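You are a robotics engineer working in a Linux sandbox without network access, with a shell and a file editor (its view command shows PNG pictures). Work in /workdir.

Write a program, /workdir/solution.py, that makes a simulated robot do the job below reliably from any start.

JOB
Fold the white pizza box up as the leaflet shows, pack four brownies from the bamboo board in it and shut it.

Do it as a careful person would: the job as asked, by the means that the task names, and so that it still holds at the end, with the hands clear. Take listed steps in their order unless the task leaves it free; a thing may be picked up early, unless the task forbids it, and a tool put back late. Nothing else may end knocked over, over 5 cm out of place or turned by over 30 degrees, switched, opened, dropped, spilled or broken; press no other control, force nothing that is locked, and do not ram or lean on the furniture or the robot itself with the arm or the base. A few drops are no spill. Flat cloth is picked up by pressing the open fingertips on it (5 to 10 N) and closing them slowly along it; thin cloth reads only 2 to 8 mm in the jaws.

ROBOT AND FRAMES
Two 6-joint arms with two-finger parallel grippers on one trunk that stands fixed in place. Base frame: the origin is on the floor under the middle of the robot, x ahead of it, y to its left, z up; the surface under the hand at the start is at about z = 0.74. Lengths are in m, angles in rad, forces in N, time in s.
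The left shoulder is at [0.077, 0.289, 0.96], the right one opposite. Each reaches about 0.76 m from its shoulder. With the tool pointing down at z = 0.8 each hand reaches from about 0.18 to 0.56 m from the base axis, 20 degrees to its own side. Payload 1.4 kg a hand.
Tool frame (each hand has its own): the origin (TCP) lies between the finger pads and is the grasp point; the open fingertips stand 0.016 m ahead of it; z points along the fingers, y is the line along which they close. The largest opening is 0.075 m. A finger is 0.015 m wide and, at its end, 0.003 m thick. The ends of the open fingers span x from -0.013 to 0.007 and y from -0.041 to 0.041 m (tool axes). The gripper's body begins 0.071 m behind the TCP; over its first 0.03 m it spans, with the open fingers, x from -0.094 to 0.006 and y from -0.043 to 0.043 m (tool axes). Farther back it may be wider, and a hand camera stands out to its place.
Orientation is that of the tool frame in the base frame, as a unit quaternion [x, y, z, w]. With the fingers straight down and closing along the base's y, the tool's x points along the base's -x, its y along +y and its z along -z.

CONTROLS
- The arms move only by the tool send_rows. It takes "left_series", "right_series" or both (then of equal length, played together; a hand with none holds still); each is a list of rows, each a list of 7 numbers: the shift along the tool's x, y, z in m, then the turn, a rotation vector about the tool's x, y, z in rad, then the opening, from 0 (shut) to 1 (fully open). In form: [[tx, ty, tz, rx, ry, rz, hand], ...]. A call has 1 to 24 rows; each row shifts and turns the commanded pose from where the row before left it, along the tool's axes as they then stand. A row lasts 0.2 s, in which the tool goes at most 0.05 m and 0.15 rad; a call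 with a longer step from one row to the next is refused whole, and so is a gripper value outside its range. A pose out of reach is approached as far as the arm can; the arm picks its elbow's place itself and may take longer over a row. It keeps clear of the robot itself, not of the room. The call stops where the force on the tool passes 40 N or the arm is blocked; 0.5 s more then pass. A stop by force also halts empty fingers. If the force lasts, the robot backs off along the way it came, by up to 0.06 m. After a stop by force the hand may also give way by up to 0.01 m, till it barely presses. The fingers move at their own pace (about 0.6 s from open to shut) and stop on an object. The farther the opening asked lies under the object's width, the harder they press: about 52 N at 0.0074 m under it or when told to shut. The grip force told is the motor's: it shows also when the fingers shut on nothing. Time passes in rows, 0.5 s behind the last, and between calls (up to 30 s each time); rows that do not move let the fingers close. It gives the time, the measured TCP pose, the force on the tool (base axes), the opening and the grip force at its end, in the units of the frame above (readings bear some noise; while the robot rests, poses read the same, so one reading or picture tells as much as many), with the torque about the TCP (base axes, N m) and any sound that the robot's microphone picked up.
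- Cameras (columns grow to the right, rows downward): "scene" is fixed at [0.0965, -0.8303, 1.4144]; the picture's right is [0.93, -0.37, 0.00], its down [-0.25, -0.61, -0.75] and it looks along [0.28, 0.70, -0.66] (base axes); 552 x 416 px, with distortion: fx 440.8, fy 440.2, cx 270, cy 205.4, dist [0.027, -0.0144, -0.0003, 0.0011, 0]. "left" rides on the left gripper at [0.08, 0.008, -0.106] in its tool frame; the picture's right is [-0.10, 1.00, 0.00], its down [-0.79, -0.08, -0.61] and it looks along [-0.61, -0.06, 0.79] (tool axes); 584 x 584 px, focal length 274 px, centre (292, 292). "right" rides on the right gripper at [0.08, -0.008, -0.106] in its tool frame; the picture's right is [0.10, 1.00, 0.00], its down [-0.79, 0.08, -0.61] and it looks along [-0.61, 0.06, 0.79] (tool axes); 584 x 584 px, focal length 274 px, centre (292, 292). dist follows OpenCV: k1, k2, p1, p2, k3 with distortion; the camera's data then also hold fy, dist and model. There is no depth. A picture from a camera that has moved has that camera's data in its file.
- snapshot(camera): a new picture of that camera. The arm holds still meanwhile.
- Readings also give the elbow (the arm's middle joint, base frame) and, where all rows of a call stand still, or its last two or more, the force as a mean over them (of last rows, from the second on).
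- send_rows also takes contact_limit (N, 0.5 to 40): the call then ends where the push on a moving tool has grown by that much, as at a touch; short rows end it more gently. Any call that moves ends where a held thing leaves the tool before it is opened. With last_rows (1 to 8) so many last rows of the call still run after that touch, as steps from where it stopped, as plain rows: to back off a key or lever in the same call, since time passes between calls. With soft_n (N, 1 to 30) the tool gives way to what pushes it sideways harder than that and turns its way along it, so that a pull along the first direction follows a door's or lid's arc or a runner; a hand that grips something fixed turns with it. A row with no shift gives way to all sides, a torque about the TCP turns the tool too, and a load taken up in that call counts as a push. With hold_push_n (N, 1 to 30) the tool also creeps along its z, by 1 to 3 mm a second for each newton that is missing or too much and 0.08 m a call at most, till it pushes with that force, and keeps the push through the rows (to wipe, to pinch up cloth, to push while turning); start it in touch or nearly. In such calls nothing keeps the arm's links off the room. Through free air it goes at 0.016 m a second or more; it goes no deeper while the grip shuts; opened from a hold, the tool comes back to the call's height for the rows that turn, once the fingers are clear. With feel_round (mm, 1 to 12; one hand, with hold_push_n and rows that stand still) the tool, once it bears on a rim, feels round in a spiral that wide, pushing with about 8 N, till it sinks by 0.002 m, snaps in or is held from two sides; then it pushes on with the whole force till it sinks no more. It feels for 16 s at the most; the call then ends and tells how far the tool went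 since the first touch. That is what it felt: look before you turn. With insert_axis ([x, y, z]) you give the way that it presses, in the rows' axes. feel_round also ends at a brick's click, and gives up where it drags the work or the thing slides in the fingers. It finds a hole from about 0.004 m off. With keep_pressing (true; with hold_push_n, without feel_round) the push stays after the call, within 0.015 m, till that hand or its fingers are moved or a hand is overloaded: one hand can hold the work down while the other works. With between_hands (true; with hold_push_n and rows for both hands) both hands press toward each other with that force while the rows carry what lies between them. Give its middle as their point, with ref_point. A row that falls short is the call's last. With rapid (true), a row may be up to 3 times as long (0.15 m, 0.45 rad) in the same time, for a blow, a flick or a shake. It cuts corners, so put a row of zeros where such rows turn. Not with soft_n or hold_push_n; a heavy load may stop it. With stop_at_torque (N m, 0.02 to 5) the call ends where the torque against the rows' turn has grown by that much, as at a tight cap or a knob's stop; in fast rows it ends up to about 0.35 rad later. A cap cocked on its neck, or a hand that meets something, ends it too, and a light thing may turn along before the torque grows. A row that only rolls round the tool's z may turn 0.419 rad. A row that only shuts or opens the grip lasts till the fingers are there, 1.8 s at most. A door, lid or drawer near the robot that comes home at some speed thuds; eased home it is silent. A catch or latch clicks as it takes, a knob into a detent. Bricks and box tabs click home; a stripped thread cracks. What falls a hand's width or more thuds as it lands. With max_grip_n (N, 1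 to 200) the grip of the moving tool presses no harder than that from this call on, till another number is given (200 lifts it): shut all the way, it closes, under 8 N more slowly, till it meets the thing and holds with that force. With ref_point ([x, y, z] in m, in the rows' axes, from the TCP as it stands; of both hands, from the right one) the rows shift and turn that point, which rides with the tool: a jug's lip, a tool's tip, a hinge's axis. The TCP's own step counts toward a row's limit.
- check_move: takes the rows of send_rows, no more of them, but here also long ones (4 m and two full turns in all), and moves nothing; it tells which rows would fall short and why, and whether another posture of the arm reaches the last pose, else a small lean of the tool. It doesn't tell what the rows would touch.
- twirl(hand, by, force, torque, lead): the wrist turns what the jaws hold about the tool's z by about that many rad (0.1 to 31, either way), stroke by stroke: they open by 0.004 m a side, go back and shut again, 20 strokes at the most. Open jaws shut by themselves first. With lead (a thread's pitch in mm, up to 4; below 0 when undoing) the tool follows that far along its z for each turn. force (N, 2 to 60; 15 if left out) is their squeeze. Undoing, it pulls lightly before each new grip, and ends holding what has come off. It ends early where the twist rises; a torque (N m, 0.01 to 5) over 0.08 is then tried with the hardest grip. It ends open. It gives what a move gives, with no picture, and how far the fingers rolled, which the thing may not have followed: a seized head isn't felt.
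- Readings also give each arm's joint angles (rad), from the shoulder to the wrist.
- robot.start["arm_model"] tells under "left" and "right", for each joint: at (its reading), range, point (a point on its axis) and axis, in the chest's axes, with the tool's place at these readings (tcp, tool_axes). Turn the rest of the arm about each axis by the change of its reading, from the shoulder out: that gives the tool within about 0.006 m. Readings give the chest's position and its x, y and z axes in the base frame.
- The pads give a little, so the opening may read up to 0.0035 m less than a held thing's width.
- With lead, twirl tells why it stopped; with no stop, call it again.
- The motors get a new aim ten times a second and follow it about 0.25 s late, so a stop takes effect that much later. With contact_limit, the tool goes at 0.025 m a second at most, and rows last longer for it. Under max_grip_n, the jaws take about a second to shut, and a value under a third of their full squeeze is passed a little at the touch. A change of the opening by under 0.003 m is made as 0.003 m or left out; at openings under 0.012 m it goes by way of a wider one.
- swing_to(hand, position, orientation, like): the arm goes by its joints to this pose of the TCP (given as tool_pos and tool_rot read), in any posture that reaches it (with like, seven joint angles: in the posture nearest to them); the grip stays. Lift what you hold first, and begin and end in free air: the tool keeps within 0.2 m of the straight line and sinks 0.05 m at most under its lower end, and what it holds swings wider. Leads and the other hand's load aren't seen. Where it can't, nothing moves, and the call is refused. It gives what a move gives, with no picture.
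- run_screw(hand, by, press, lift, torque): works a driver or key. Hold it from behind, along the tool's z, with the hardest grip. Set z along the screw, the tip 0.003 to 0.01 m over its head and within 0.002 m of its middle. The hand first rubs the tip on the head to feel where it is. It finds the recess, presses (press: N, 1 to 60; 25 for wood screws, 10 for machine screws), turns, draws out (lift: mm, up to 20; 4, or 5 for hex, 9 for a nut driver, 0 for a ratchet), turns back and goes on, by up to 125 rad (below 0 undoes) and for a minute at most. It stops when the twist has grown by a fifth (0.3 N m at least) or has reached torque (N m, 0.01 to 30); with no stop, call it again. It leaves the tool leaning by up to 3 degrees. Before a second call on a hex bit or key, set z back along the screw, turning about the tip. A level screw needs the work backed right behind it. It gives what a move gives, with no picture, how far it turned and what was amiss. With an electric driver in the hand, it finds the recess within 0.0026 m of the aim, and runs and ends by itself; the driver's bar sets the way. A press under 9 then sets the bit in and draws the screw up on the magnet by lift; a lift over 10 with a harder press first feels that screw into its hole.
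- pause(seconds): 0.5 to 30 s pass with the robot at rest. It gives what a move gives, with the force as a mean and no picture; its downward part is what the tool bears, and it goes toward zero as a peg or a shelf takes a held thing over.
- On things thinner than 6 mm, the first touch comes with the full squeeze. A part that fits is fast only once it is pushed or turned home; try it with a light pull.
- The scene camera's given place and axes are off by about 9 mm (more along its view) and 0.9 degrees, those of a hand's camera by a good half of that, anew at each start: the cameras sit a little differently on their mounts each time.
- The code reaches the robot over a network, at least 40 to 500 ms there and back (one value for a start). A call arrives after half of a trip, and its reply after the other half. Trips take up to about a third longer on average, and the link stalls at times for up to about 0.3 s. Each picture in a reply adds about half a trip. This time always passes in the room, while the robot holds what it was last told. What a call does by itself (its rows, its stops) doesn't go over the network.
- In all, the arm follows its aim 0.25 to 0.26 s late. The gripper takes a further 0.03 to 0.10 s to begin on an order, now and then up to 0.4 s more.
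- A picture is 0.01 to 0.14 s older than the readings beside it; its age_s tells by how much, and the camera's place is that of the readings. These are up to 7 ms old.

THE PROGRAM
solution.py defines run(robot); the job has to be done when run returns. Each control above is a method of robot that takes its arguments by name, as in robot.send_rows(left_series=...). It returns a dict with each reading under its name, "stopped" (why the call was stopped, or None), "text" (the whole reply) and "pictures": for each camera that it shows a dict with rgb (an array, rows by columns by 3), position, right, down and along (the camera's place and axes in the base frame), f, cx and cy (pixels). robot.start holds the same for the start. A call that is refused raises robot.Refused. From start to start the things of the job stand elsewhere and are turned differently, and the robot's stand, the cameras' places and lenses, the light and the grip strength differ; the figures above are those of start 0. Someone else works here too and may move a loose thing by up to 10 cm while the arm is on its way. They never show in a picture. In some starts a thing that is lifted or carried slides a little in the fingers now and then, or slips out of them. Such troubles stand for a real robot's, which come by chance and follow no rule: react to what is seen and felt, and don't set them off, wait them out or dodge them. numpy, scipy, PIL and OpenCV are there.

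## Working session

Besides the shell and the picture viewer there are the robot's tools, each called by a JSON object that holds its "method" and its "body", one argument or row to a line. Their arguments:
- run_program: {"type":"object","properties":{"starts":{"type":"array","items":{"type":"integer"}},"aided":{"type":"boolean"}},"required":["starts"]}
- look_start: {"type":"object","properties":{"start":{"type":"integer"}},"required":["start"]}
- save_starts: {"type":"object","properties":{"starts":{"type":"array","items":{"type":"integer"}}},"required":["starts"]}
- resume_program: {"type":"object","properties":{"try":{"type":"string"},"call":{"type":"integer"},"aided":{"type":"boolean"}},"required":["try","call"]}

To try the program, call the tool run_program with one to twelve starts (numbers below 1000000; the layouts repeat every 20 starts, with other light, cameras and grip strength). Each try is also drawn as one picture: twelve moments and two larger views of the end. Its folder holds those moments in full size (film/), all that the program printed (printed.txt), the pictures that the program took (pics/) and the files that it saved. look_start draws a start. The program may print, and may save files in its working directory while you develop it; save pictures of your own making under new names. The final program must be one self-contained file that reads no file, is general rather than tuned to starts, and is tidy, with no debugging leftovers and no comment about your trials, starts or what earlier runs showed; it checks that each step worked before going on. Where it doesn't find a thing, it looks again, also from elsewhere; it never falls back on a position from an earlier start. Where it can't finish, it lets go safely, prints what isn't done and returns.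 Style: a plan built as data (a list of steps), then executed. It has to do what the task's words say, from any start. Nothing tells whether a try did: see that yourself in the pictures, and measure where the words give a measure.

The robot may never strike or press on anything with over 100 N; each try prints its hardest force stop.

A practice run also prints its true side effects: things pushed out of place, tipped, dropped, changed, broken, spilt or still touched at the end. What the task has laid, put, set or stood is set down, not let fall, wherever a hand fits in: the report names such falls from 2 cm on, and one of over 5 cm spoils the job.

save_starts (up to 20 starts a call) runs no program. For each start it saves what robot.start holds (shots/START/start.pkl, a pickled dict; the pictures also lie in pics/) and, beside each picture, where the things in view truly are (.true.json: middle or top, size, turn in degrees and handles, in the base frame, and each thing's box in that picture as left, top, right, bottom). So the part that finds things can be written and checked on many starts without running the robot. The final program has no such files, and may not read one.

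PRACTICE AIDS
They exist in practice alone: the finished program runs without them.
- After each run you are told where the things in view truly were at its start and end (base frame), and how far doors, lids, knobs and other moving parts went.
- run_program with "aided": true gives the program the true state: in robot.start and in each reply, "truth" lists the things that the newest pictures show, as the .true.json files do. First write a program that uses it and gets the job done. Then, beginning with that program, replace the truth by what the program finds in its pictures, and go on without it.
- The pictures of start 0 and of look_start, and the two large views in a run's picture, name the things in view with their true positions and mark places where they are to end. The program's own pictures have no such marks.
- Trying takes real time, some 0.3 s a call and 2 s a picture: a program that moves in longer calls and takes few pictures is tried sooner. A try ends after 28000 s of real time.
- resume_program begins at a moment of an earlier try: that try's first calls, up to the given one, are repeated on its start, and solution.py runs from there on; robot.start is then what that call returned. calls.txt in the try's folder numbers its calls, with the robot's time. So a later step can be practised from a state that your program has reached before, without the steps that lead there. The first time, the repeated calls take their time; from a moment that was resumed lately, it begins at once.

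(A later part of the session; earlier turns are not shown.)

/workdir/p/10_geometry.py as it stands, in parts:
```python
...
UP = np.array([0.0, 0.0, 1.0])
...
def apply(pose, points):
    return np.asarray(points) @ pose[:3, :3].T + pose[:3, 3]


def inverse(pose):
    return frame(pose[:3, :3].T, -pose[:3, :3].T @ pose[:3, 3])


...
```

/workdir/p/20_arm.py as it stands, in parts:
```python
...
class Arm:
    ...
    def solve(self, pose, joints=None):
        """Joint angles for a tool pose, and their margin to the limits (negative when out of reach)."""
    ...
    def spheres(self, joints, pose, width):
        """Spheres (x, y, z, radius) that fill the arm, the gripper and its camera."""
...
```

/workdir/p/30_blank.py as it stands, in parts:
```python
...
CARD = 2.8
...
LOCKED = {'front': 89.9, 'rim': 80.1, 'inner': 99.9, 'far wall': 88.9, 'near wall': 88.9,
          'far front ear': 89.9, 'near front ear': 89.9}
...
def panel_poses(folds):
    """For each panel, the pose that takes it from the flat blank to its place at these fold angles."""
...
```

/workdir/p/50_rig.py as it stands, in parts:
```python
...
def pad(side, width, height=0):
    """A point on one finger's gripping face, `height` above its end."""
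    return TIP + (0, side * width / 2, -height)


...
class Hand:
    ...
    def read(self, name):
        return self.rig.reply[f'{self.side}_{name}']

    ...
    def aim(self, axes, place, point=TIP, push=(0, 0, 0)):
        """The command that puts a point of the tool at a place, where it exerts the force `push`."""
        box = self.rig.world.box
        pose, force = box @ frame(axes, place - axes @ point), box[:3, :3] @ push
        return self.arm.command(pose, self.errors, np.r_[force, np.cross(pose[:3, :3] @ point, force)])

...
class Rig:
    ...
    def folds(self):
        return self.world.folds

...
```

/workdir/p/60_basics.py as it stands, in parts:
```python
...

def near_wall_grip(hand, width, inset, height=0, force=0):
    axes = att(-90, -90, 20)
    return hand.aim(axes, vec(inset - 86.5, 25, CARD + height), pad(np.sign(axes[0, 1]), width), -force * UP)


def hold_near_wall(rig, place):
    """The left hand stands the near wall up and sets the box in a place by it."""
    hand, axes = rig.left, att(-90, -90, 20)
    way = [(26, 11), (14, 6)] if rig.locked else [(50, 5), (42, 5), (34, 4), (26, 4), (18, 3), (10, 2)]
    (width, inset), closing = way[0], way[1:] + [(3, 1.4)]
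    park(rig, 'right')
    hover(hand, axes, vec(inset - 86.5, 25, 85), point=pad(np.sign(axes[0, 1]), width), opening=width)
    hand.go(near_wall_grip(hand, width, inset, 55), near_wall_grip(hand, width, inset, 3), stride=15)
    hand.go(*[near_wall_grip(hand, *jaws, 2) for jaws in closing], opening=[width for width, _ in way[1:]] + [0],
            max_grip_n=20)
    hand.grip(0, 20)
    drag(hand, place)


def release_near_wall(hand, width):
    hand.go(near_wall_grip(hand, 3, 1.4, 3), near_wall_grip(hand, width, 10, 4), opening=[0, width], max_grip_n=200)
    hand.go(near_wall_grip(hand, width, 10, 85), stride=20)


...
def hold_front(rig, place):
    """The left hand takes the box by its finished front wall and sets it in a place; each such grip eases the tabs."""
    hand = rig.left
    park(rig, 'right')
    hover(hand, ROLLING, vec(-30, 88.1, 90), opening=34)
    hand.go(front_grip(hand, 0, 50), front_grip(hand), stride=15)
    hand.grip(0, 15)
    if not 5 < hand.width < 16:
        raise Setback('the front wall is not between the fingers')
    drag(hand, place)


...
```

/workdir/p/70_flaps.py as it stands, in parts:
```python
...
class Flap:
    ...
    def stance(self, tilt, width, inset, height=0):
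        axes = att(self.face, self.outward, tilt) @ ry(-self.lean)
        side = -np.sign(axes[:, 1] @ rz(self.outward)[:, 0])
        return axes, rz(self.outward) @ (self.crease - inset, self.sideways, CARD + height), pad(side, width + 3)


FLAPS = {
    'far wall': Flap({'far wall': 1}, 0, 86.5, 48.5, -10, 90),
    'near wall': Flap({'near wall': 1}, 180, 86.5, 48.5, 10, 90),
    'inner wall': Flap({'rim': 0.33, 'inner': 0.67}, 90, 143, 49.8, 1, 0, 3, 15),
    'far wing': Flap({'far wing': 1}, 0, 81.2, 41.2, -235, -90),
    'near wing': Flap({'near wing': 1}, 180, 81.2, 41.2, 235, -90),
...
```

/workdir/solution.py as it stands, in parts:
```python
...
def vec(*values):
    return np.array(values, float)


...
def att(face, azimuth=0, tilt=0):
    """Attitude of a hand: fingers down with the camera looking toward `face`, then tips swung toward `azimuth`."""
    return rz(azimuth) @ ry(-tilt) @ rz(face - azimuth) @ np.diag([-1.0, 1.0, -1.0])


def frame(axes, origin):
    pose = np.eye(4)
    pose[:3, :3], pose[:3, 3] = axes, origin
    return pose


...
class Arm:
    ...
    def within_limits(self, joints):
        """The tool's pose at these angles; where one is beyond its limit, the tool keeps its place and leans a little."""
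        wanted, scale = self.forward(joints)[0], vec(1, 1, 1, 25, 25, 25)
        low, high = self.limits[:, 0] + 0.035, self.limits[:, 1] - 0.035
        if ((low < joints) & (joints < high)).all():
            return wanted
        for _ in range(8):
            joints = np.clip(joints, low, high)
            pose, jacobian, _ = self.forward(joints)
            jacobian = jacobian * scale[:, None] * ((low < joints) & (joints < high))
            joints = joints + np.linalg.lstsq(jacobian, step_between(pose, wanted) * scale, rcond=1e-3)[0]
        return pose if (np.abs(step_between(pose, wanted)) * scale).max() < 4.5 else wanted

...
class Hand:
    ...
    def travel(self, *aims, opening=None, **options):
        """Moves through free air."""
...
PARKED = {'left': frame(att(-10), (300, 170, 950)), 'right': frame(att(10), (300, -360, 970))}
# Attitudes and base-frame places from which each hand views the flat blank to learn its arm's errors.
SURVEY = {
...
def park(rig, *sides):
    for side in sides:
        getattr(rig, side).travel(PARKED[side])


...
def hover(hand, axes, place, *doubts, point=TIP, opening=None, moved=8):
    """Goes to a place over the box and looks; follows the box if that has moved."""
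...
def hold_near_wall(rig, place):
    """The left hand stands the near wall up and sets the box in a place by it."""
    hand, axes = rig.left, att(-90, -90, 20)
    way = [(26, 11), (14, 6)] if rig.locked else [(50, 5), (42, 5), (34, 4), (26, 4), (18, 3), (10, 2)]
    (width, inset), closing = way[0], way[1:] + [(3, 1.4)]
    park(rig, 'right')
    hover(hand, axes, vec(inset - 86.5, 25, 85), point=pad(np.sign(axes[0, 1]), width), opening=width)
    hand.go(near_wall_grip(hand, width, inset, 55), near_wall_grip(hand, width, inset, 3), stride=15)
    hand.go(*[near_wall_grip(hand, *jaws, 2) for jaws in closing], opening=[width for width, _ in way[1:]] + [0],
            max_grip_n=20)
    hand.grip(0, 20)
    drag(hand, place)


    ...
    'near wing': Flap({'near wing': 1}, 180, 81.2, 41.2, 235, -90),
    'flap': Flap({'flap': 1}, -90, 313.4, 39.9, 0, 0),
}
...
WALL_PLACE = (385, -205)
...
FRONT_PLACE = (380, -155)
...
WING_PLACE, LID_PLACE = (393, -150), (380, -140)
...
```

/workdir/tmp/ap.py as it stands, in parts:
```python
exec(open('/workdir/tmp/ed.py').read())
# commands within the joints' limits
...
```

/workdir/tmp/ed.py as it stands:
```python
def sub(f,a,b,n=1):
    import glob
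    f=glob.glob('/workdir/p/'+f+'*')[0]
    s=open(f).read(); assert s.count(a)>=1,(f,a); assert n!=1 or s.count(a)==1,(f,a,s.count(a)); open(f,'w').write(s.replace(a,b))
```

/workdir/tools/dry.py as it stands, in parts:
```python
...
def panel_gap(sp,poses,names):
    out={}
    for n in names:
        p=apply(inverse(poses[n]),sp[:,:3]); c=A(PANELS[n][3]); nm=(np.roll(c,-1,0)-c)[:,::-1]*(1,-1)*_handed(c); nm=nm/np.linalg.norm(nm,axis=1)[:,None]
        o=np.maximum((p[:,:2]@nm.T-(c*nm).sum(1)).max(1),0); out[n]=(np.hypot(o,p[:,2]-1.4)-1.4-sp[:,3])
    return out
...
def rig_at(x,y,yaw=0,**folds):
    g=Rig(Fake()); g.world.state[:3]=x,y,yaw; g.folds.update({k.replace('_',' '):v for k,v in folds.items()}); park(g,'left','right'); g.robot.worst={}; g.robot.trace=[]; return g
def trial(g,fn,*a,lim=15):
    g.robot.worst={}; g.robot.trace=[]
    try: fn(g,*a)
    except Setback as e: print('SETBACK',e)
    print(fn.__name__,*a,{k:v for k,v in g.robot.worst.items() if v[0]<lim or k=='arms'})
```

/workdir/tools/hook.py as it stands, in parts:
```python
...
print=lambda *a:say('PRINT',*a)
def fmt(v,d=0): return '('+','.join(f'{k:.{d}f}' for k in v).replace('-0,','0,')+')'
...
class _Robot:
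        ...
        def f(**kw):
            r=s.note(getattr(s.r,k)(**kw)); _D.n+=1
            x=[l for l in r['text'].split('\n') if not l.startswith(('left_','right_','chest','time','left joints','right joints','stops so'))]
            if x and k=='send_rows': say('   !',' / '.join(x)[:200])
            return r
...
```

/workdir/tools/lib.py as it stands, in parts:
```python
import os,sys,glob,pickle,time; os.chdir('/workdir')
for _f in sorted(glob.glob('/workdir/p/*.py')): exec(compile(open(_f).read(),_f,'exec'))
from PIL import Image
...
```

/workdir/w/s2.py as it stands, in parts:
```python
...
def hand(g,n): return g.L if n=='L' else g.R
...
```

```bash
cd /workdir; ./lg 076_start231 "== crease_wing" | grep -E "look|==|Fw=|Nw=|PRINT" | head -70
```

```text
== crease_wing far wing @393 t724
396 look L 125/139 s0 d(-1,2,0)
402 look L 127/139 s1 d(0,0,0) rim~80/76 in~100/103
405 look R 119/119 s0 d(1,-3,0) Fw~3/0
407 look R 104/104 s0 d(0,0,0)
412 roll_edge R(84,-237,3) e(7,-3,0) r(-1,-2,0) F(2,0,21) w36 g7 | Fw=42
413 roll_edge R(89,-236,11) e(1,0,-2) F(-1,0,-1) w48 g0 | Fw=18 box=(399,-158)0
416 look R 116/116 s0 d(2,1,0)
418 look R 99/99 s0 d(0,0,0)
423 grip:roll_edge R(64,-235,4) e(-2,0,1) r(0,1,0) F(1,-2,25) w50 g11 | Fw=19
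424 roll_edge R(73,-236,3) e(4,-1,0) r(0,-1,0) F(-4,1,25) w38 g5 | Fw=68
425 roll_edge R(78,-235,11) e(2,0,-2) F(1,0,0) w50 g0 | Fw=34
428 look R 114/114 s0 d(0,0,0)
430 look R 93/95 s0 d(0,0,0)
435 close_upr R(78,-236,4) e(6,-1,1) r(0,-1,0) F(2,-1,22) w39 g12 | Fw=35
436 close_upr R(85,-237,4) e(12,-2,1) r(0,-2,0) F(3,1,21) w39 g11 | Fw=36
438 roll_edge R(80,-236,4) e(4,1,1) r(0,-1,0) F(-5,1,26) w30 g12 | Fw=74 box=(399,-158)-1
439 roll_edge R(84,-236,10) e(2,0,-2) F(1,0,-1) w43 g0 | Fw=36 box=(400,-159)0
442 look R 117/117 s1 d(1,-2,0)
444 look R 89/95 s0 d(0,0,0)
449 close_upr R(76,-234,4) e(4,1,1) F(1,-1,23) w35 g4 | Fw=44
450 close_upr R(76,-235,4) e(4,0,1) r(0,-1,0) F(1,-1,20) w24 g5 | Fw=64
451 close_upr R(75,-234,3) e(2,1,1) r(1,0,0) F(0,2,21) w14 g5 | Fw=79
452 close_upr R(78,-233,3) e(1,2,1) F(1,-1,2) w2 g33 | Fw=97 box=(400,-159)-1
453 close_upr R(77,-234,6) e(1,1,-1) F(3,-1,2) w2 g28 | Fw=106 Nw=1 box=(400,-158)-1t1
454 close_upr R(78,-235,7) e(1,0,0) F(-2,1,1) w2 g27 | Fw=88 box=(401,-161)-1t1
455 close_upr R(77,-236,8) e(3,-1,-1) F(0,0,1) w55 g0 | Fw=54 box=(401,-160)-1
458 look R 78/78 s0 d(0,-1,-1)
460 look R 95/95 s0 d(0,-1,0)
466 fold_over R(41,-235,4) e(4,0,1) r(0,-1,0) F(-2,1,27) w51 g0 | Fw=98 box=(401,-161)-1
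467 fold_over R(40,-234,3) e(4,1,0) r(0,-1,0) F(-3,0,25) w34 g0 | Fw=124
468 fold_over R(41,-232,3) e(4,3,0) r(1,-1,1) F(-1,0,25) w19 g0 | Fw=167
469 fold_over R(40,-234,3) e(3,1,0) r(1,-1,0) F(0,-1,11) w74 g0 | Fw=88
473 look R 87/93 s0 d(-2,0,0) Fw~84/88
== crease_wing near wing @473 t845
475 look R 112/116 s1 d(0,0,0)
477 look R 87/88 s1 d(1,0,0)
483 roll_edge R(-68,-235,0) e(0,1,-3) r(0,1,-1) F(-6,2,12) w32 g0 | Nw=17
487 look R 111/115 s1 d(0,-1,0)
489 look R 94/99 s0 d(0,1,0)
495 roll_edge R(-68,-237,0) e(-4,-3,-3) r(-1,2,0) F(1,-2,14) w35 g15 | Nw=60 box=(404,-160)1
496 roll_edge R(-73,-237,11) e(1,0,-1) F(2,-1,0) w47 g0 | Nw=33 box=(405,-160)1
499 look R 107/113 s2 d(4,1,2) rim~80/76
501 look R 92/100 s1 d(0,1,0)
506 roll_edge R(-77,-235,3) e(-5,0,0) r(0,2,0) F(-2,0,14) w28 g10 | Nw=80 box=(406,-160)2
507 roll_edge R(-80,-235,12) e(1,0,-2) F(1,-1,0) w40 g0 | Nw=39 box=(408,-160)2
510 look R 104/112 s1 d(2,1,1)
512 look R 80/92 s1 d(0,0,0)
517 close_upr R(-72,-234,3) e(0,1,0) r(1,0,0) F(-2,0,22) w34 g3 | Nw=51
518 close_upr R(-71,-235,3) e(1,0,0) r(1,0,0) F(0,-2,23) w25 g3 | Nw=67
519 close_upr R(-73,-236,3) e(0,-1,0) r(1,1,0) F(0,0,18) w16 g4 | Nw=80
520 close_upr R(-76,-234,3) e(1,1,0) r(1,0,0) F(0,-2,1) w2 g52 | Nw=97 box=(409,-159)2
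521 close_upr R(-73,-235,7) e(3,0,0) r(1,-1,0) F(-3,1,2) w2 g27 | Nw=106 box=(410,-159)3t1
522 close_upr R(-72,-235,7) e(5,0,-1) r(0,-1,0) F(3,0,-1) w2 g28 | Nw=88 box=(411,-158)3t1
523 close_upr R(-72,-235,8) e(2,0,-1) F(0,-1,0) w55 g0 | Nw=54 box=(411,-158)3
526 look R 73/78 s1 d(3,1,1) rim~80/76
528 look R 75/89 s0 d(0,1,0)
533 fold_over R(-42,-235,5) e(-5,0,2) r(0,2,0) F(-1,0,19) w51 g0 | Nw=99
534 fold_over R(-47,-235,6) e(-9,0,4) r(0,3,0) F(-2,1,20) w33 g0 | Nw=125
535 fold_over R(-47,-236,3) e(-10,-1,0) r(0,3,0) F(3,-1,29) w18 g0 | Nw=166
536 fold_over R(-44,-236,3) e(-7,-1,0) r(0,2,1) F(-4,-1,24) w75 g0 | Nw=85
540 look R 77/85 s0 d(0,-1,0) Nw~80/85
545 fold_over R(-35,-234,5) e(-1,1,2) r(0,1,0) F(2,-1,24) w54 g0 | Nw=102 box=(410,-158)3
546 fold_over R(-38,-233,6) e(-5,2,3) r(1,2,0) F(-1,1,20) w37 g0 | Nw=130
547 fold_over R(-38,-235,3) e(-4,0,0) r(0,2,-1) F(1,-1,28) w22 g0 | Nw=169
548 fold_over R(-34,-236,3) e(-1,-1,1) r(0,1,0) F(-2,-2,19) w75 g0 | Nw=91
552 look R 63/86 s0 d(0,-2,0) Nw~81/91
== crease_flap @552 t968
554 look R 108/126 s0 d(0,2,0) Fb~86/90 rim~80/76 Nw~81/91
556 look R 88/103 s1 d(1,-1,0) Fb~86/90 rim~80/76 Nw~82/91
```

```bash
cd /workdir; ./lg 076_start231 "== crease_flap" | head -48; for s in 216 224 227 228 245; do echo $s; ./lg 076_start$s "== crease_flap" | sed '/== pack/q' | grep -E "Fw=|Nw=" | cut -c1-40,80-; done
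```

```text
== crease_flap @552 t968
554 look R 108/126 s0 d(0,2,0) Fb~86/90 rim~80/76 Nw~81/91
555 raise_fla R(4,-299,17) e(4,0,0) F(1,0,0) w59 g0
556 look R 88/103 s1 d(1,-1,0) Fb~86/90 rim~80/76 Nw~82/91
561 grip:roll_edge R(1,-300,3) e(1,-2,1) r(-1,1,0) F(2,-1,26) w52 g8 | box=(411,-162)3
562 roll_edge R(1,-305,4) e(1,-2,2) r(0,0,1) F(0,-3,25) w45 g8 | flap=51
563 roll_edge R(3,-308,11) e(2,-1,-2) F(1,1,-1) w58 g0 | Fw=86 flap=21
564 raise_fla R(3,-299,51) e(3,-1,-1) F(-3,2,0) w65 g0
566 look R 120/129 s0 d(1,-4,0) Fb~86/90 rim~80/76 Nw~85/91
567 raise_fla R(4,-299,17) e(4,0,0) F(0,0,1) w58 g0
568 look R 99/111 s0 d(0,1,0) Fb~86/90 rim~80/76 Nw~85/91
573 grip:roll_edge R(1,-301,3) e(1,-2,1) r(-1,0,0) F(1,0,26) w36 g11 | flap=24 box=(411,-161)3
574 roll_edge R(1,-315,6) e(0,-4,4) F(-2,-1,28) w34 g10 | flap=63
575 roll_edge R(3,-316,11) e(2,-1,-2) F(0,1,0) w46 g0 | Fw=81 flap=30
576 raise_fla R(3,-300,52) e(3,-2,-1) F(-2,1,0) w65 g0
578 look R 119/128 s0 d(0,-1,0) Fb~86/90 rim~80/76 Fw~84/81 Nw~85/91
579 raise_fla R(3,-306,16) e(3,-1,-1) F(-1,0,1) w49 g0
580 look R 93/109 s0 d(0,1,0) Fb~86/90 rim~80/76 Nw~85/91
585 grip:roll_edge R(-1,-303,3) e(-1,1,0) F(2,-1,27) w33 g12 | flap=31
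586 roll_edge R(-1,-313,5) e(0,-2,2) r(0,1,0) F(0,0,28) w31 g8 | flap=72
587 roll_edge R(0,-314,9) e(1,-2,-2) F(0,0,-2) w43 g0 | flap=35
588 raise_fla R(1,-306,52) e(1,-1,-1) F(-3,2,1) w65 g0
590 look R 117/127 s0 d(0,2,0) Fb~86/90 rim~80/76 Nw~85/91
591 raise_fla R(-1,-305,17) e(-1,0,0) F(-4,2,0) w46 g0
592 look R 88/109 s0 d(-1,0,0) Fb~86/90 rim~80/76 Nw~85/91
597 close_upr R(2,-307,4) e(2,-2,1) F(2,-1,22) w36 g2 | flap=42
598 close_upr R(-2,-305,3) e(-2,-1,0) r(0,1,0) F(-2,1,17) w24 g4 | flap=62
599 close_upr R(1,-306,4) e(1,-2,1) F(1,-1,21) w12 g2 | flap=81
600 close_upr R(3,-310,4) e(3,-1,1) r(1,0,0) F(1,-1,6) w2 g44 | flap=97 box=(411,-160)3
601 close_upr R(2,-308,6) e(2,0,-1) r(1,0,0) F(3,-2,2) w2 g28 | lid=1 flap=105 box=(409,-159)3
602 close_upr R(0,-309,7) e(0,0,-1) F(-3,1,1) w2 g28 | flap=88 box=(409,-160)3
603 close_upr R(2,-307,8) e(2,0,-1) F(-1,1,1) w55 g0 | lid=0 flap=54 box=(409,-158)3
604 raise_fla R(2,-305,50) e(2,0,-3) F(1,0,0) w65 g0
606 look R 82/90 s0 d(-1,2,0) Fb~85/90 rim~80/76 Nw~85/91
== raise_lid @606 t1049
609 look L 105/122 s0 d(-1,1,0) rim~80/76 in~100/103 Nw~85/91
610 hold_fron L(-32,87,16) e(-2,-1,1) F(0,0,1) w34 g0
611 grip:hold_fron L(-32,87,15) e(-2,-2,0) F(1,-2,2) w9 g25 | in=104 box=(410,-159)4
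612 drag L(-36,82,32) e(0,-5,0) r(-1,0,0) F(2,-3,2) w9 g25 | in=105 box=(389,-148)0t1
614 raise_lid L(-32,92,15) e(-2,0,0) F(0,0,4) w9 g25 | rim=75 lid=-1 box=(388,-144)0t15
615 raise_lid R(0,-283,32) e(0,0,-3) F(1,-3,-1) w0 g7
616 raise_lid L(-31,83,16) e(-1,-5,1) r(-1,0,0) F(1,0,8) w9 g26 | lid=8 box=(390,-149)0t1
617 raise_lid R(2,-83,194) e(2,-3,-3) F(2,-2,0) w0 g7 | lid=11
618 raise_lid R(2,-279,69) e(2,-1,-1) F(-1,2,1) w0 g7 | in=106 lid=0
619 raise_lid R(2,-366,117) e(2,-41,57) r(-21,-1,18) F(0,0,-1) w0 g7 | rim=74 box=(390,-149)0
621 grip:release_f L(-35,90,11) e(-5,2,-4) F(0,1,0) w28 g0 | rim=73
622 release_f L(-31,89,89) e(-1,1,-1) F(-2,2,-1) w28 g0
624 look R 204/223 s1 d(2,-2,1) rim~80/73 in~100/106 | lid=-1
216
224
573 roll_edge R(2,-307,11) e(0,0,-2) F(-,-147)2
585 roll_edge R(3,-314,10) e(3,-1,-1) r(0 box=(393,-146)3
227
228
245
619 roll_edge R(-3,-314,10) e(-1,-1,-1) 29
```

```bash
cd /workdir; cat > tmp/t14.py <<'E'
exec(open('tools/dry.py').read())
for box in ((393,-150,0),(411,-162,3),(378,-138,-4)):
  for lean in (0,8,12,15):
    g=rig_at(*box,far_wing=88,near_wing=88); g.folds.update(LOCKED); h=g.right; f=FLAPS['flap']; f.lean=lean; P=panel_poses(g.folds); o=[]
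    for tilt,w,ins,hh in ((-4,59,15,0),(38,40,5,0),(38,52,0,6),(19,3,5,4),(0,65,12,62)):
        ax,pl,pt=f.stance(tilt,w,ins,hh); T=h.aim(ax,pl,pt); q,m=h.arm.solve(T); sp=h.arm.spheres(q,T,w); sp[:,:3]=apply(inverse(g.world.box),sp[:,:3])
        G=panel_gap(sp,P,['far wing','near wing']); o.append((round(np.degrees(m)),*[round(v.min()) for v in G.values()]))
    print(box,lean,o)
E
python3 tmp/t14.py; ./lg 076_start245 | grep -B8 -A6 "PRINT" | head -90
```

```text
(393, -150, 0) 0 [(43, 37, 62), (51, 10, 51), (51, 16, 60), (57, 30, 63), (35, 77, 82)]
(393, -150, 0) 8 [(55, 49, 52), (53, 21, 43), (53, 27, 52), (62, 42, 53), (46, 80, 81)]
(393, -150, 0) 12 [(60, 56, 47), (52, 28, 40), (52, 33, 49), (57, 49, 48), (51, 81, 81)]
(393, -150, 0) 15 [(65, 61, 46), (48, 33, 38), (49, 38, 47), (53, 53, 45), (55, 81, 80)]
(411, -162, 3) 0 [(36, 37, 62), (51, 10, 51), (51, 16, 60), (53, 30, 63), (29, 77, 82)]
(411, -162, 3) 8 [(48, 49, 52), (54, 21, 43), (54, 27, 52), (67, 42, 53), (41, 80, 81)]
(411, -162, 3) 12 [(54, 56, 47), (56, 28, 40), (56, 33, 49), (66, 49, 48), (46, 81, 81)]
(411, -162, 3) 15 [(59, 61, 46), (56, 33, 38), (56, 38, 47), (62, 53, 45), (51, 81, 80)]
(378, -138, -4) 0 [(50, 37, 62), (50, 10, 51), (50, 16, 60), (61, 30, 63), (40, 77, 82)]
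(378, -138, -4) 8 [(61, 49, 52), (50, 21, 43), (50, 27, 52), (52, 42, 53), (51, 80, 81)]
(378, -138, -4) 12 [(59, 56, 47), (45, 28, 40), (45, 33, 49), (48, 49, 48), (56, 81, 81)]
(378, -138, -4) 15 [(55, 61, 46), (41, 33, 38), (41, 38, 47), (44, 53, 45), (58, 81, 80)]
116 raise_fla R(71,-10,52) e(-1,0,0) F(-3,-1,0) w65 g0
118 look R 200/218 s2 d(-11,0,1)
119 raise_fla R(77,-8,16) e(-1,2,-1) F(1,0,0) w55 g0
120 look R 158/171 s1 d(-1,1,0)
125 grip:roll_edge R(61,-10,4) e(-16,0,1) r(0,3,-1) F(0,2,26) w26 g5 | F=65
126 roll_edge R(74,-10,-2) e(-3,0,-5) r(0,1,0) F(0,-4,19) w2 g13 | F=126 box=(375,-204)2
 ! row 7 (right hand): the force on the tool passed its limit at 40 N (the readings are from after the stop)
127 roll_edge R(76,-9,3) e(-5,2,-8) F(0,-1,1) w11 g0 | F=115 box=(374,-204)1
PRINT Could not raise_wall: row 7 (right hand): the force on the tool passed its limit at 40 N (the readings are from after the st
132 grip:let_go R(83,-10,13) e(0,0,-1) F(1,0,0) w27 g1 | F=92 box=(365,-206)2
133 let_go R(52,-10,90) e(-31,0,77) F(1,1,-2) w26 g0 | F=67 box=(351,-208)2
137 look L 236/323 s2 d(-28,-6,0) F~33/67
141 look L 176/200 s0 d(0,0,0) F~40/67
142 hold_near L(-81,26,6) e(0,1,0) F(1,-1,1) w50 g0
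143 hold_near L(-86,24,6) e(-1,-1,1) F(0,-3,2) w26 g1 | N=58 box=(361,-210)1
--
299 grip:roll_edge R(-2,122,4) e(-1,-12,1) r(-3,0,1) F(1,-5,27) w34 g8 | rim=8 in=49 box=(414,-221)4
300 roll_edge R(1,129,-3) e(2,-5,-6) r(-2,-1,0) F(2,2,18) w2 g53 | in=118 box=(414,-226)4
301 roll_edge R(0,139,11) e(-1,-1,-2) F(0,0,0) w15 g1 | fr=4 rim=7 in=97 box=(415,-227)4
302 raise_fla R(0,134,52) e(1,0,-1) F(-2,-1,1) w65 g0 | fr=0 rim=4 in=60 box=(416,-233)4
304 look R 133/152 s2 d(2,-11,-1) rim~18/4 in~45/60
307 look L 167/173 s0 d(0,-1,0) rim~18/4 in~45/60
 ! left hand out of reach, approached as far as the arm can: row 2 (row 2: the arm would meet the other arm; short by 0.012 m and 
308 hold_near L(-84,32,71) e(-2,7,66) F(0,-1,0) w50 g0
PRINT Could not curl_inner_wall: a pose was out of reach.
311 grip:let_go L(-109,32,75) e(0,1,-2) F(1,-3,0) w62 g0
 ! left hand out of reach, approached as far as the arm can: row 3 (row 3: the arm can't take that pose from this posture; short b
312 let_go L(-109,40,111) e(0,8,35) F(1,-1,-1) w62 g0
318 look L 215/218 s0 d(-4,0,0) rim~15/4 in~50/60
322 look L 162/172 s0 d(3,1,0) rim~15/4 in~50/60
323 hold_near L(-82,25,7) e(-1,0,1) F(-1,2,1) w50 g0
--
 
798 press_lid L(-1,47,46) e(-1,-2,1) F(-1,0,2) w50 g0
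 
800 press_lid L(-1,48,51) e(-1,-1,-1) F(-1,0,-1) w50 g0
801 press_lid L(1,50,107) e(1,1,0) F(2,-3,1) w50 g0 | Fw=88
802 press_lid R(0,-98,37) e(0,-5,5) r(1,0,0) F(0,1,-1) w64 g0
803 press_lid R(0,-164,110) e(0,-70,78) r(1,0,0) F(-1,0,-1) w64 g0
806 look L 82/119 s1 d(2,3,0) rim~80/75 in~100/104 lid~79/92 Nw~81/88 | F=90
PRINT Could not shut: the lid has not stayed shut.
809 grip:let_go L(-1,103,139) e(0,0,-1) F(0,0,-2) w75 g0
810 let_go L(-2,129,222) e(-1,26,82) F(1,-1,0) w75 g0
816 look L 86/109 s0 d(0,1,0) rim~80/75 in~100/104 Nw~81/88
819 look L 81/119 s1 d(-2,-2,0) rim~80/75 in~100/104 lid~79/92 Nw~81/88
PRINT Could not shut: the lid has not stayed shut.
822 grip:let_go L(2,110,139) e(0,1,-1) F(0,0,-1) w75 g0
823 let_go L(1,133,221) e(-1,24,81) F(-1,1,1) w75 g0
829 look L 74/122 s0 d(0,0,0) rim~80/75 in~100/104 lid~87/92 Nw~81/88
832 look L 79/104 s0 d(1,2,0) rim~80/75 in~100/104 Nw~81/88
== end @834 t1527
 
```

```bash
cd /workdir; cp -r p old/p_ctx11; python3 - <<'E'
exec(open('/workdir/tmp/ed.py').read())
sub('70',"313.4, 39.9, 0, 0),","313.4, 39.9, 0, 0, 0, 10),")
sub('60',"""# Attitudes and base-frame places from which each hand views""","""ASIDE = frame(att(10), (300, -420, 990))        # for the right hand, while the left one reaches across
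# Attitudes and base-frame places from which each hand views""")
sub('60',"""    park(rig, 'right')
    hover(hand, axes, vec(inset - 86.5""","""    rig.right.travel(ASIDE)
    hover(hand, axes, vec(inset - 86.5""")
sub('20','''"""The tool's pose at these angles; where one is beyond its limit, the tool keeps its place and leans a little."""''','''"""The tool's pose at these angles; where one is beyond its limit, the tool leans a little instead."""''')
E
cat > c <<'E'
#!/usr/bin/env python3
import glob,re,ast,py_compile
src='\n\n\n'.join(re.sub(r'\n *peek\(rig\)','',open(f).read()).strip() for f in sorted(glob.glob('/workdir/p/*.py')))+'\n'
open('/workdir/solution.py','w').write(src); py_compile.compile('/workdir/solution.py',doraise=True)
for i,l in enumerate(src.split('\n'),1):
    if len(l)>120: print('long',i,len(l),l[:60])
t=ast.parse(src)
names=[n.name for n in ast.walk(t) if isinstance(n,(ast.FunctionDef,ast.ClassDef))]+[x.id for n in t.body if isinstance(n,ast.Assign) for tg in n.targets for x in ast.walk(tg) if isinstance(x,ast.Name)]
for n in names:
    if len(re.findall(r'\b'+n+r'\b',src))<2: print('unused',n)
import builtins
defined=set(dir(builtins))|{n.id for n in ast.walk(t) if isinstance(n,ast.Name) and isinstance(n.ctx,ast.Store)}|{a.arg for a in ast.walk(t) if isinstance(a,ast.arg)}|set(names)|{(a.asname or a.name) for n in ast.walk(t) if isinstance(n,(ast.Import,ast.ImportFrom)) for a in n.names}|{h.name for h in ast.walk(t) if isinstance(h,ast.ExceptHandler)}
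print('undefined',{n.id for n in ast.walk(t) if isinstance(n,ast.Name)}-defined, len(src.split('\n')),'lines')
E
chmod +x c; ./c; cat > tmp/t15.py <<'E'
exec(open('tools/dry.py').read())
g=rig_at(416,-233,4,near_wall=55,far_wall=55); trial(g,hold_near_wall,WALL_PLACE)
g=rig_at(385,-205,0,far_wall=52,near_wall=55,far_back_ear=92,near_back_ear=98,far_front_ear=92,near_front_ear=92,front=50,rim=10,inner=60)
trial(g,hold_near_wall,FRONT_PLACE); trial(g,press_back_ears,lim=25)
g=rig_at(411,-162,3); g.folds.update(LOCKED); trial(g,centre,WING_PLACE,11)
E
python3 tmp/t15.py
```

```text
unused run
undefined set() 1824 lines
SETBACK a pose is out of reach of the left hand
hold_near_wall (385, -205) {'joint r': (10, 'hold_near_wall:166', '(-22,7,95,78,90,-32)'), 'arms': (407, 'hold_near_wall:166', (21, 40))}
hold_near_wall (380, -155) {'joint r': (10, 'hold_near_wall:166', '(-22,7,95,78,90,-32)'), 'arms': (108, 'hover:89', (59, 34))}
press_back_ears {'joint r': (12, 'press_back_ears:81', '(-21,9,95,76,87,-24)'), 'arms': (48, 'press_back_ears:81', (35, 13))}
centre (393, -150) 11 {'joint r': (10, 'hold_near_wall:166', '(-22,7,95,78,90,-32)'), 'arms': (149, 'hover:89', (59, 37))}
```

```bash
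cd /workdir; cat > tmp/t15.py <<'E'
exec(open('tools/dry.py').read())
for box in ((385,-205,0),(416,-233,4),(416,-233,-8),(416,-233,10),(430,-250,0),(360,-250,0),(440,-200,0),(403,-208,-20),(403,-208,10)):
    g=rig_at(*box); h=g.left; o=[]
    for ax in (att(-90,-90,20),att(-90,-90,30),att(-90,-70,30)):
      o.append('|')
      for z in (85,6):
        q,m=h.arm.solve(h.aim(ax,vec(-81,25,z),pad(np.sign(ax[0,1]),50))); o.append(f'{np.degrees(m):.0f}'+(fmt(np.degrees(q)) if m<0.1 else ''))
    print(box,*o)
E
python3 tmp/t15.py
```

```text
(385, -205, 0) | 36 50 | 56 65 | 62 66
(416, -233, 4) | -57(64,82,3,77,82,-21) 23 | 47 55 | 53 57
(416, -233, -8) | 19 37 | 45 57 | 56 61
(416, -233, 10) | -57(64,83,1,76,85,-15) -57(64,89,6,66,85,-15) | 46 53 | 49 53
(430, -250, 0) | -57(62,84,-0,78,81,-26) -57(62,88,8,66,81,-26) | 38 48 | 48 53
(360, -250, 0) | 23 40 | 51 59 | 56 59
(440, -200, 0) | 27 42 | 50 60 | 58 62
(403, -208, -20) | 31 45 | 45 58 | 60 68
(403, -208, 10) | 28 43 | 54 61 | 56 60
```

```bash
cd /workdir; cat > tmp/t15.py <<'E'
exec(open('tools/dry.py').read())
for tilt in (20,24,27,30):
    ax=att(-90,-90,tilt); o=[]
    for box in ((416,-233,4),(416,-233,10),(430,-250,0),(400,-260,5)):
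        g=rig_at(*box); h=g.left
        o.append(round(np.degrees(h.arm.solve(h.aim(ax,vec(-81,25,85),pad(np.sign(ax[0,1]),50)))[1])))
    for folds in (dict(front=52,rim=5,inner=62,near_wall=88,near_front_ear=90),dict(front=45,rim=5,inner=75,near_wall=55,near_front_ear=90),dict(front=0,rim=5,inner=75,near_wall=55,near_front_ear=0),dict(front=90,rim=80,inner=100,near_wall=89,near_front_ear=90,back=30)):
        g=rig_at(385,-205,0,**folds); h=g.left; T=h.aim(ax,vec(-85,25,3),pad(np.sign(ax[0,1]),3)); q,m=h.arm.solve(T); sp=h.arm.spheres(q,T,3); sp[:,:3]=apply(inverse(g.world.box),sp[:,:3])
        G=panel_gap(sp,panel_poses(g.folds),['front','inner','near front ear']); o.append([round(v.min()) for v in G.values()])
    print(tilt,o)
E
python3 tmp/t15.py
```

```text
20 [-57, -57, -57, -57, [38, 19, 39], [40, 21, 33], [58, 25, 40], [41, 35, 39]]
24 [30, 12, -57, -57, [33, 18, 34], [34, 21, 27], [57, 15, 35], [37, 30, 34]]
27 [39, 37, 21, 22, [30, 15, 31], [30, 20, 22], [56, 9, 30], [33, 26, 31]]
30 [47, 46, 38, 39, [28, 13, 27], [27, 19, 18], [51, 2, 24], [29, 23, 27]]
```

```bash
cd /workdir; python3 - <<'E'
exec(open('/workdir/tmp/ed.py').read())
sub('60',"(300, -420, 990))        #","(300, -410, 975))        #")
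sub('60',"""def near_wall_grip(hand, width, inset, height=0, force=0):
    axes = att(-90, -90, 20)
    return hand.aim(axes, vec(inset - 86.5, 25, CARD + height), pad(np.sign(axes[0, 1]), width), -force * UP)
""","""ACROSS = att(-90, -90, 27)


def near_wall_grip(hand, width, inset, height=0, force=0):
    return hand.aim(ACROSS, vec(inset - 86.5, 25, CARD + height), pad(np.sign(ACROSS[0, 1]), width), -force * UP)
""")
sub('60',"    hand, axes = rig.left, att(-90, -90, 20)\n    way =","    hand = rig.left\n    way =")
sub('60',"hover(hand, axes, vec(inset - 86.5, 25, 85), point=pad(np.sign(axes[0, 1]), width), opening=width)","hover(hand, ACROSS, vec(inset - 86.5, 25, 85), point=pad(np.sign(ACROSS[0, 1]), width), opening=width)")
E
cat > tmp/t15.py <<'E'
exec(open('tools/dry.py').read())
g=rig_at(416,-233,4,near_wall=55,far_wall=55); trial(g,hold_near_wall,WALL_PLACE)
g=rig_at(385,-205,0,far_wall=52,near_wall=55,far_back_ear=92,near_back_ear=98,far_front_ear=92,near_front_ear=92,front=50,rim=10,inner=60)
trial(g,hold_near_wall,FRONT_PLACE); trial(g,press_back_ears,lim=25); trial(g,release_near_wall if 0 else lambda g:release_near_wall(g.left,24))
g=rig_at(411,-162,3); g.folds.update(LOCKED); trial(g,centre,WING_PLACE,11)
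E
python3 tmp/t15.py; ./c
```

```text
hold_near_wall (385, -205) {'joint r': (13, 'hold_near_wall:168', '(-20,6,99,75,90,-30)'), 'arms': (86, 'hover:89', (59, 34))}
hold_near_wall (380, -155) {'joint r': (13, 'hold_near_wall:168', '(-20,6,99,75,90,-30)'), 'arms': (121, 'hover:89', (59, 34))}
press_back_ears {'joint r': (15, 'press_back_ears:81', '(-19,8,99,73,87,-23)'), 'arms': (61, 'press_back_ears:81', (35, 13))}
<lambda> {'arms': (58, 'release_near_wall:179', (35, 3))}
centre (393, -150) 11 {'joint r': (13, 'hold_near_wall:168', '(-20,6,99,75,90,-30)'), 'arms': (161, 'hover:89', (59, 37))}
unused run
undefined set() 1826 lines
```

{"method": "run_program", "body": {
  "starts": [1000,1001,1002,1003,1004,1005,1006,1007,1008,1009,1010,1011]
}}

```text
start 1000: the program ran to its end; ended at 1431 s after 772 calls; force stops 0; side effects: none; picture: runs/077_start1000/film.png
truly, at the start (base frame, m): white pizza box middle [0.397, -0.186, 0.741], turned 178.0 degrees; brownie middle [0.341, 0.063, 0.762], turned -86.0 degrees; white pizza box inside top [0.397, -0.188, 0.743], turned 178.0 degrees; brownie middle [0.426, 0.072, 0.762], turned -81.0 degrees; brownie middle [0.417, 0.157, 0.762], turned -88.0 degrees; brownie middle [0.333, 0.148, 0.762], turned -79.0 degrees; bamboo board middle [0.379, 0.11, 0.746], turned -83.0 degrees; white pizza box right front ear middle [0.291, -0.064, 0.741], turned to -0.0 degrees (shut 90.0, open 0.0); white pizza box right side middle [0.286, -0.182, 0.741], turned to 0.0 degrees (shut 90.0, open 0.0); white pizza box front wall middle [0.402, -0.071, 0.741], turned to -0.0 degrees (shut 90.0, open 0.0); white pizza box inner wall middle [0.404, -0.016, 0.741], turned to 0.0 degrees (shut 90.0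, open 0.0); white pizza box wall top middle [0.403, -0.043, 0.741], turned to -0.0 degrees (shut 90.0, open 0.0); white pizza box right back ear middle [0.282, -0.297, 0.741], turned to 0.0 degrees (shut 90.0, open 0.0); white pizza box left front ear middle [0.512, -0.074, 0.741], turned to -0.0 degrees (shut 90.0, open 0.0); white pizza box back wall middle [0.392, -0.302, 0.741], turned to -0.0 degrees (shut 90.0, open 0.0); white pizza box left side middle [0.507, -0.191, 0.741], turned to 0.0 degrees (shut 90.0, open 0.0)
truly, at the end (base frame, m): bamboo board middle [0.379, 0.11, 0.746], turned -83.0 degrees; white pizza box back wall middle [0.386, -0.238, 0.766], turned to 90.0 degrees (shut 90.0, open 0.0); white pizza box wall top middle [0.384, -0.058, 0.79], turned to 74.8 degrees (shut 90.0, open 0.0); white pizza box lid middle [0.385, -0.151, 0.787], turned to 92.0 degrees (shut 90.0, open 0.0); white pizza box right lid wing middle [0.303, -0.15, 0.768], turned to 87.8 degrees (shut 90.0, open 0.0); white pizza box right side middle [0.298, -0.148, 0.766], turned to 89.5 degrees (shut 90.0, open 0.0); white pizza box front wall middle [0.384, -0.055, 0.766], turned to 89.6 degrees (shut 90.0, open 0.0); white pizza box inner wall middle [0.384, -0.062, 0.768], turned to 104.1 degrees (shut 90.0, open 0.0); white pizza box left lid wing middle [0.467, -0.148, 0.768], turned to 89.1 degrees (shut 90.0, open 0.0); white pizza box left side middle [0.472, -0.145, 0.766], turned to 89.5 degrees (shut 90.0, open 0.0)
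truly, parts that move: white pizza box right front ear turns from 90 (shut) to 0 (open) degrees: -0 at the start, -0 to 172 on the way, 89.6 at the end; white pizza box right side turns from 90 (shut) to 0 (open) degrees: 0 at the start, 0 to 103.5 on the way, 89.5 at the end; white pizza box front wall turns from 90 (shut) to 0 (open) degrees: -0 at the start, -0.1 to 108 on the way, 89.6 at the end; white pizza box inner wall turns from 90 (shut) to 0 (open) degrees: 0 at the start, 0 to 152 on the way, 104.1 at the end; white pizza box wall top turns from 90 (shut) to 0 (open) degrees: -0 at the start, -1.5 to 80 on the way, 74.8 at the end; white pizza box right back ear turns from 90 (shut) to 0 (open) degrees: 0 at the start, 0 to 172 on the way, 93.1 at the end; white pizza box left front ear turns from 90 (shut) to 0 (open) degrees: -0 at the start, -0 to 172 on the way, 89.6 at the end; white pizza box back wall turns from 90 (shut) to 0 (open) degrees: -0 at the start, -0.4 to 90.6 on the way, 90 at the end
The box is folded, packed and shut.

start 1001: the program ran to its end; ended at 1306 s after 770 calls; force stops 0; side effects: brownie broken; picture: runs/077_start1001/film.png
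truly, at the start (base frame, m): white pizza box middle [0.383, -0.185, 0.741], turned -172.0 degrees; brownie middle [0.425, 0.077, 0.762], turned -86.0 degrees; white pizza box inside top [0.383, -0.187, 0.743], turned -172.0 degrees; brownie middle [0.338, 0.162, 0.762], turned -84.0 degrees; brownie middle [0.423, 0.163, 0.762], turned -93.0 degrees; brownie middle [0.339, 0.077, 0.762], turned -91.0 degrees; bamboo board middle [0.381, 0.12, 0.746], turned -88.0 degrees; white pizza box right front ear middle [0.257, -0.085, 0.741], turned to -0.0 degrees (shut 90.0, open 0.0); white pizza box inner wall middle [0.359, -0.017, 0.741], turned to 0.0 degrees (shut 90.0, open 0.0); white pizza box right side middle [0.274, -0.201, 0.741], turned to 0.0 degrees (shut 90.0, open 0.0); white pizza box front wall middle [0.367, -0.071, 0.741], turned to -0.0 degrees (shut 90.0, open 0.0); white pizza box wall top middle [0.363, -0.043, 0.741], turned to -0.0 degrees (shut 90.0, open 0.0); white pizza box left front ear middle [0.476, -0.053, 0.741], turned to -0.0 degrees (shut 90.0, open 0.0); white pizza box right back ear middle [0.29, -0.315, 0.741], turned to 0.0 degrees (shut 90.0, open 0.0); white pizza box left side middle [0.493, -0.169, 0.741], turned to 0.0 degrees (shut 90.0, open 0.0); white pizza box back wall middle [0.4, -0.3, 0.741], turned to -0.0 degrees (shut 90.0, open 0.0)
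truly, at the end (base frame, m): bamboo board middle [0.381, 0.12, 0.746], turned -88.0 degrees; white pizza box back wall middle [0.39, -0.226, 0.766], turned to 89.8 degrees (shut 90.0, open 0.0); white pizza box wall top middle [0.388, -0.046, 0.79], turned to 80.4 degrees (shut 90.0, open 0.0); white pizza box front wall middle [0.387, -0.042, 0.766], turned to 89.5 degrees (shut 90.0, open 0.0); white pizza box right lid wing middle [0.306, -0.138, 0.767], turned to 87.8 degrees (shut 90.0, open 0.0); white pizza box lid middle [0.389, -0.139, 0.786], turned to 92.4 degrees (shut 90.0, open 0.0); white pizza box inner wall middle [0.388, -0.049, 0.767], turned to 98.6 degrees (shut 90.0, open 0.0); white pizza box right side middle [0.302, -0.135, 0.766], turned to 89.5 degrees (shut 90.0, open 0.0); white pizza box left lid wing middle [0.471, -0.136, 0.767], turned to 87.8 degrees (shut 90.0, open 0.0); white pizza box left side middle [0.475, -0.133, 0.766], turned to 89.5 degrees (shut 90.0, open 0.0)
truly, parts that move: white pizza box right front ear turns from 90 (shut) to 0 (open) degrees: -0 at the start, -0 to 172 on the way, 89.6 at the end; white pizza box inner wall turns from 90 (shut) to 0 (open) degrees: 0 at the start, 0 to 123.2 on the way, 98.6 at the end; white pizza box right side turns from 90 (shut) to 0 (open) degrees: 0 at the start, 0 to 103.5 on the way, 89.5 at the end; white pizza box front wall turns from 90 (shut) to 0 (open) degrees: -0 at the start, -1 to 108.3 on the way, 89.5 at the end; white pizza box wall top turns from 90 (shut) to 0 (open) degrees: -0 at the start, -0 to 83.9 on the way, 80.4 at the end; white pizza box left front ear turns from 90 (shut) to 0 (open) degrees: -0 at the start, -1.1 to 172 on the way, 89.6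 at the end; white pizza box right back ear turns from 90 (shut) to 0 (open) degrees: 0 at the start, 0 to 172 on the way, 92.6 at the end; white pizza box left side turns from 90 (shut) to 0 (open) degrees: 0 at the start, 0 to 104.3 on the way, 89.5 at the end
Could not pack brownie 2: the brownie is not between the fingers.
The box is folded, packed and shut.

start 1002: the program ran to its end; ended at 1602 s after 882 calls; force stops 0; side effects: none; picture: runs/077_start1002/film.png
truly, at the start (base frame, m): white pizza box middle [0.385, -0.203, 0.741], turned -176.0 degrees; brownie middle [0.435, 0.084, 0.762], turned -77.0 degrees; white pizza box inside top [0.385, -0.205, 0.743], turned -176.0 degrees; brownie middle [0.351, 0.07, 0.762], turned -82.0 degrees; brownie middle [0.336, 0.154, 0.762], turned -75.0 degrees; brownie middle [0.42, 0.169, 0.762], turned -84.0 degrees; bamboo board middle [0.386, 0.12, 0.746], turned -79.0 degrees; white pizza box right side middle [0.275, -0.211, 0.741], turned to 0.0 degrees (shut 90.0, open 0.0); white pizza box front wall middle [0.377, -0.088, 0.741], turned to -0.0 degrees (shut 90.0, open 0.0); white pizza box back wall middle [0.393, -0.319, 0.741], turned to -0.0 degrees (shut 90.0, open 0.0); white pizza box right front ear middle [0.267, -0.093, 0.741], turned to -0.0 degrees (shut 90.0, open 0.0); white pizza box right back ear middle [0.283, -0.326, 0.741], turned to 0.0 degrees (shut 90.0, open 0.0); white pizza box wall top middle [0.376, -0.06, 0.741], turned to -0.0 degrees (shut 90.0, open 0.0); white pizza box left side middle [0.496, -0.196, 0.741], turned to 0.0 degrees (shut 90.0, open 0.0); white pizza box inner wall middle [0.374, -0.033, 0.741], turned to 0.0 degrees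 (shut 90.0, open 0.0); white pizza box left front ear middle [0.488, -0.078, 0.741], turned to -0.0 degrees (shut 90.0, open 0.0)
truly, at the end (base frame, m): bamboo board middle [0.386, 0.12, 0.746], turned -79.0 degrees; white pizza box right back ear middle [0.329, -0.228, 0.766], turned to 91.2 degrees (shut 90.0, open 0.0); white pizza box back wall middle [0.389, -0.231, 0.766], turned to 88.4 degrees (shut 90.0, open 0.0); white pizza box wall top middle [0.383, -0.05, 0.79], turned to 76.7 degrees (shut 90.0, open 0.0); white pizza box front wall middle [0.383, -0.047, 0.766], turned to 89.6 degrees (shut 90.0, open 0.0); white pizza box right lid wing middle [0.303, -0.144, 0.77], turned to 87.7 degrees (shut 90.0, open 0.0); white pizza box lid middle [0.386, -0.145, 0.789], turned to 92.0 degrees (shut 90.0, open 0.0); white pizza box inner wall middle [0.384, -0.054, 0.767], turned to 102.2 degrees (shut 90.0, open 0.0); white pizza box right side middle [0.299, -0.141, 0.766], turned to 89.2 degrees (shut 90.0, open 0.0); white pizza box lid flap middle [0.384, -0.058, 0.768], turned to 87.9 degrees (shut 90.0, open 0.0); white pizza box left lid wing middle [0.469, -0.139, 0.77], turned to 87.7 degrees (shut 90.0, open 0.0); white pizza box left side middle [0.473, -0.136, 0.766], turned to 89.2 degrees (shut 90.0, open 0.0)
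truly, parts that move: white pizza box right side turns from 90 (shut) to 0 (open) degrees: 0 at the start, 0 to 104.6 on the way, 89.2 at the end; white pizza box front wall turns from 90 (shut) to 0 (open) degrees: -0 at the start, -0.5 to 109.4 on the way, 89.6 at the end; white pizza box back wall turns from 90 (shut) to 0 (open) degrees: -0 at the start, -0.8 to 90.6 on the way, 88.4 at the end; white pizza box right front ear turns from 90 (shut) to 0 (open) degrees: -0 at the start, -0 to 172 on the way, 89.6 at the end; white pizza box right back ear turns from 90 (shut) to 0 (open) degrees: 0 at the start, 0 to 172 on the way, 91.2 at the end; white pizza box wall top turns from 90 (shut) to 0 (open) degrees: -0 at the start, -0 to 81.9 on the way, 76.7 at the end; white pizza box left side turns from 90 (shut) to 0 (open) degrees: 0 at the start, 0 to 103.9 on the way, 89.2 at the end; white pizza box inner wall turns from 90 (shut) to 0 (open) degrees: 0 at the start, 0 to 149.7 on the way, 102.2 at the end
Could not pack brownie 2: the brownie has slipped from the fingers.
The box is folded, packed and shut.

start 1003: the program ran to its end; ended at 1665 s after 820 calls; force stops 0; side effects: none; picture: runs/077_start1003/film.png
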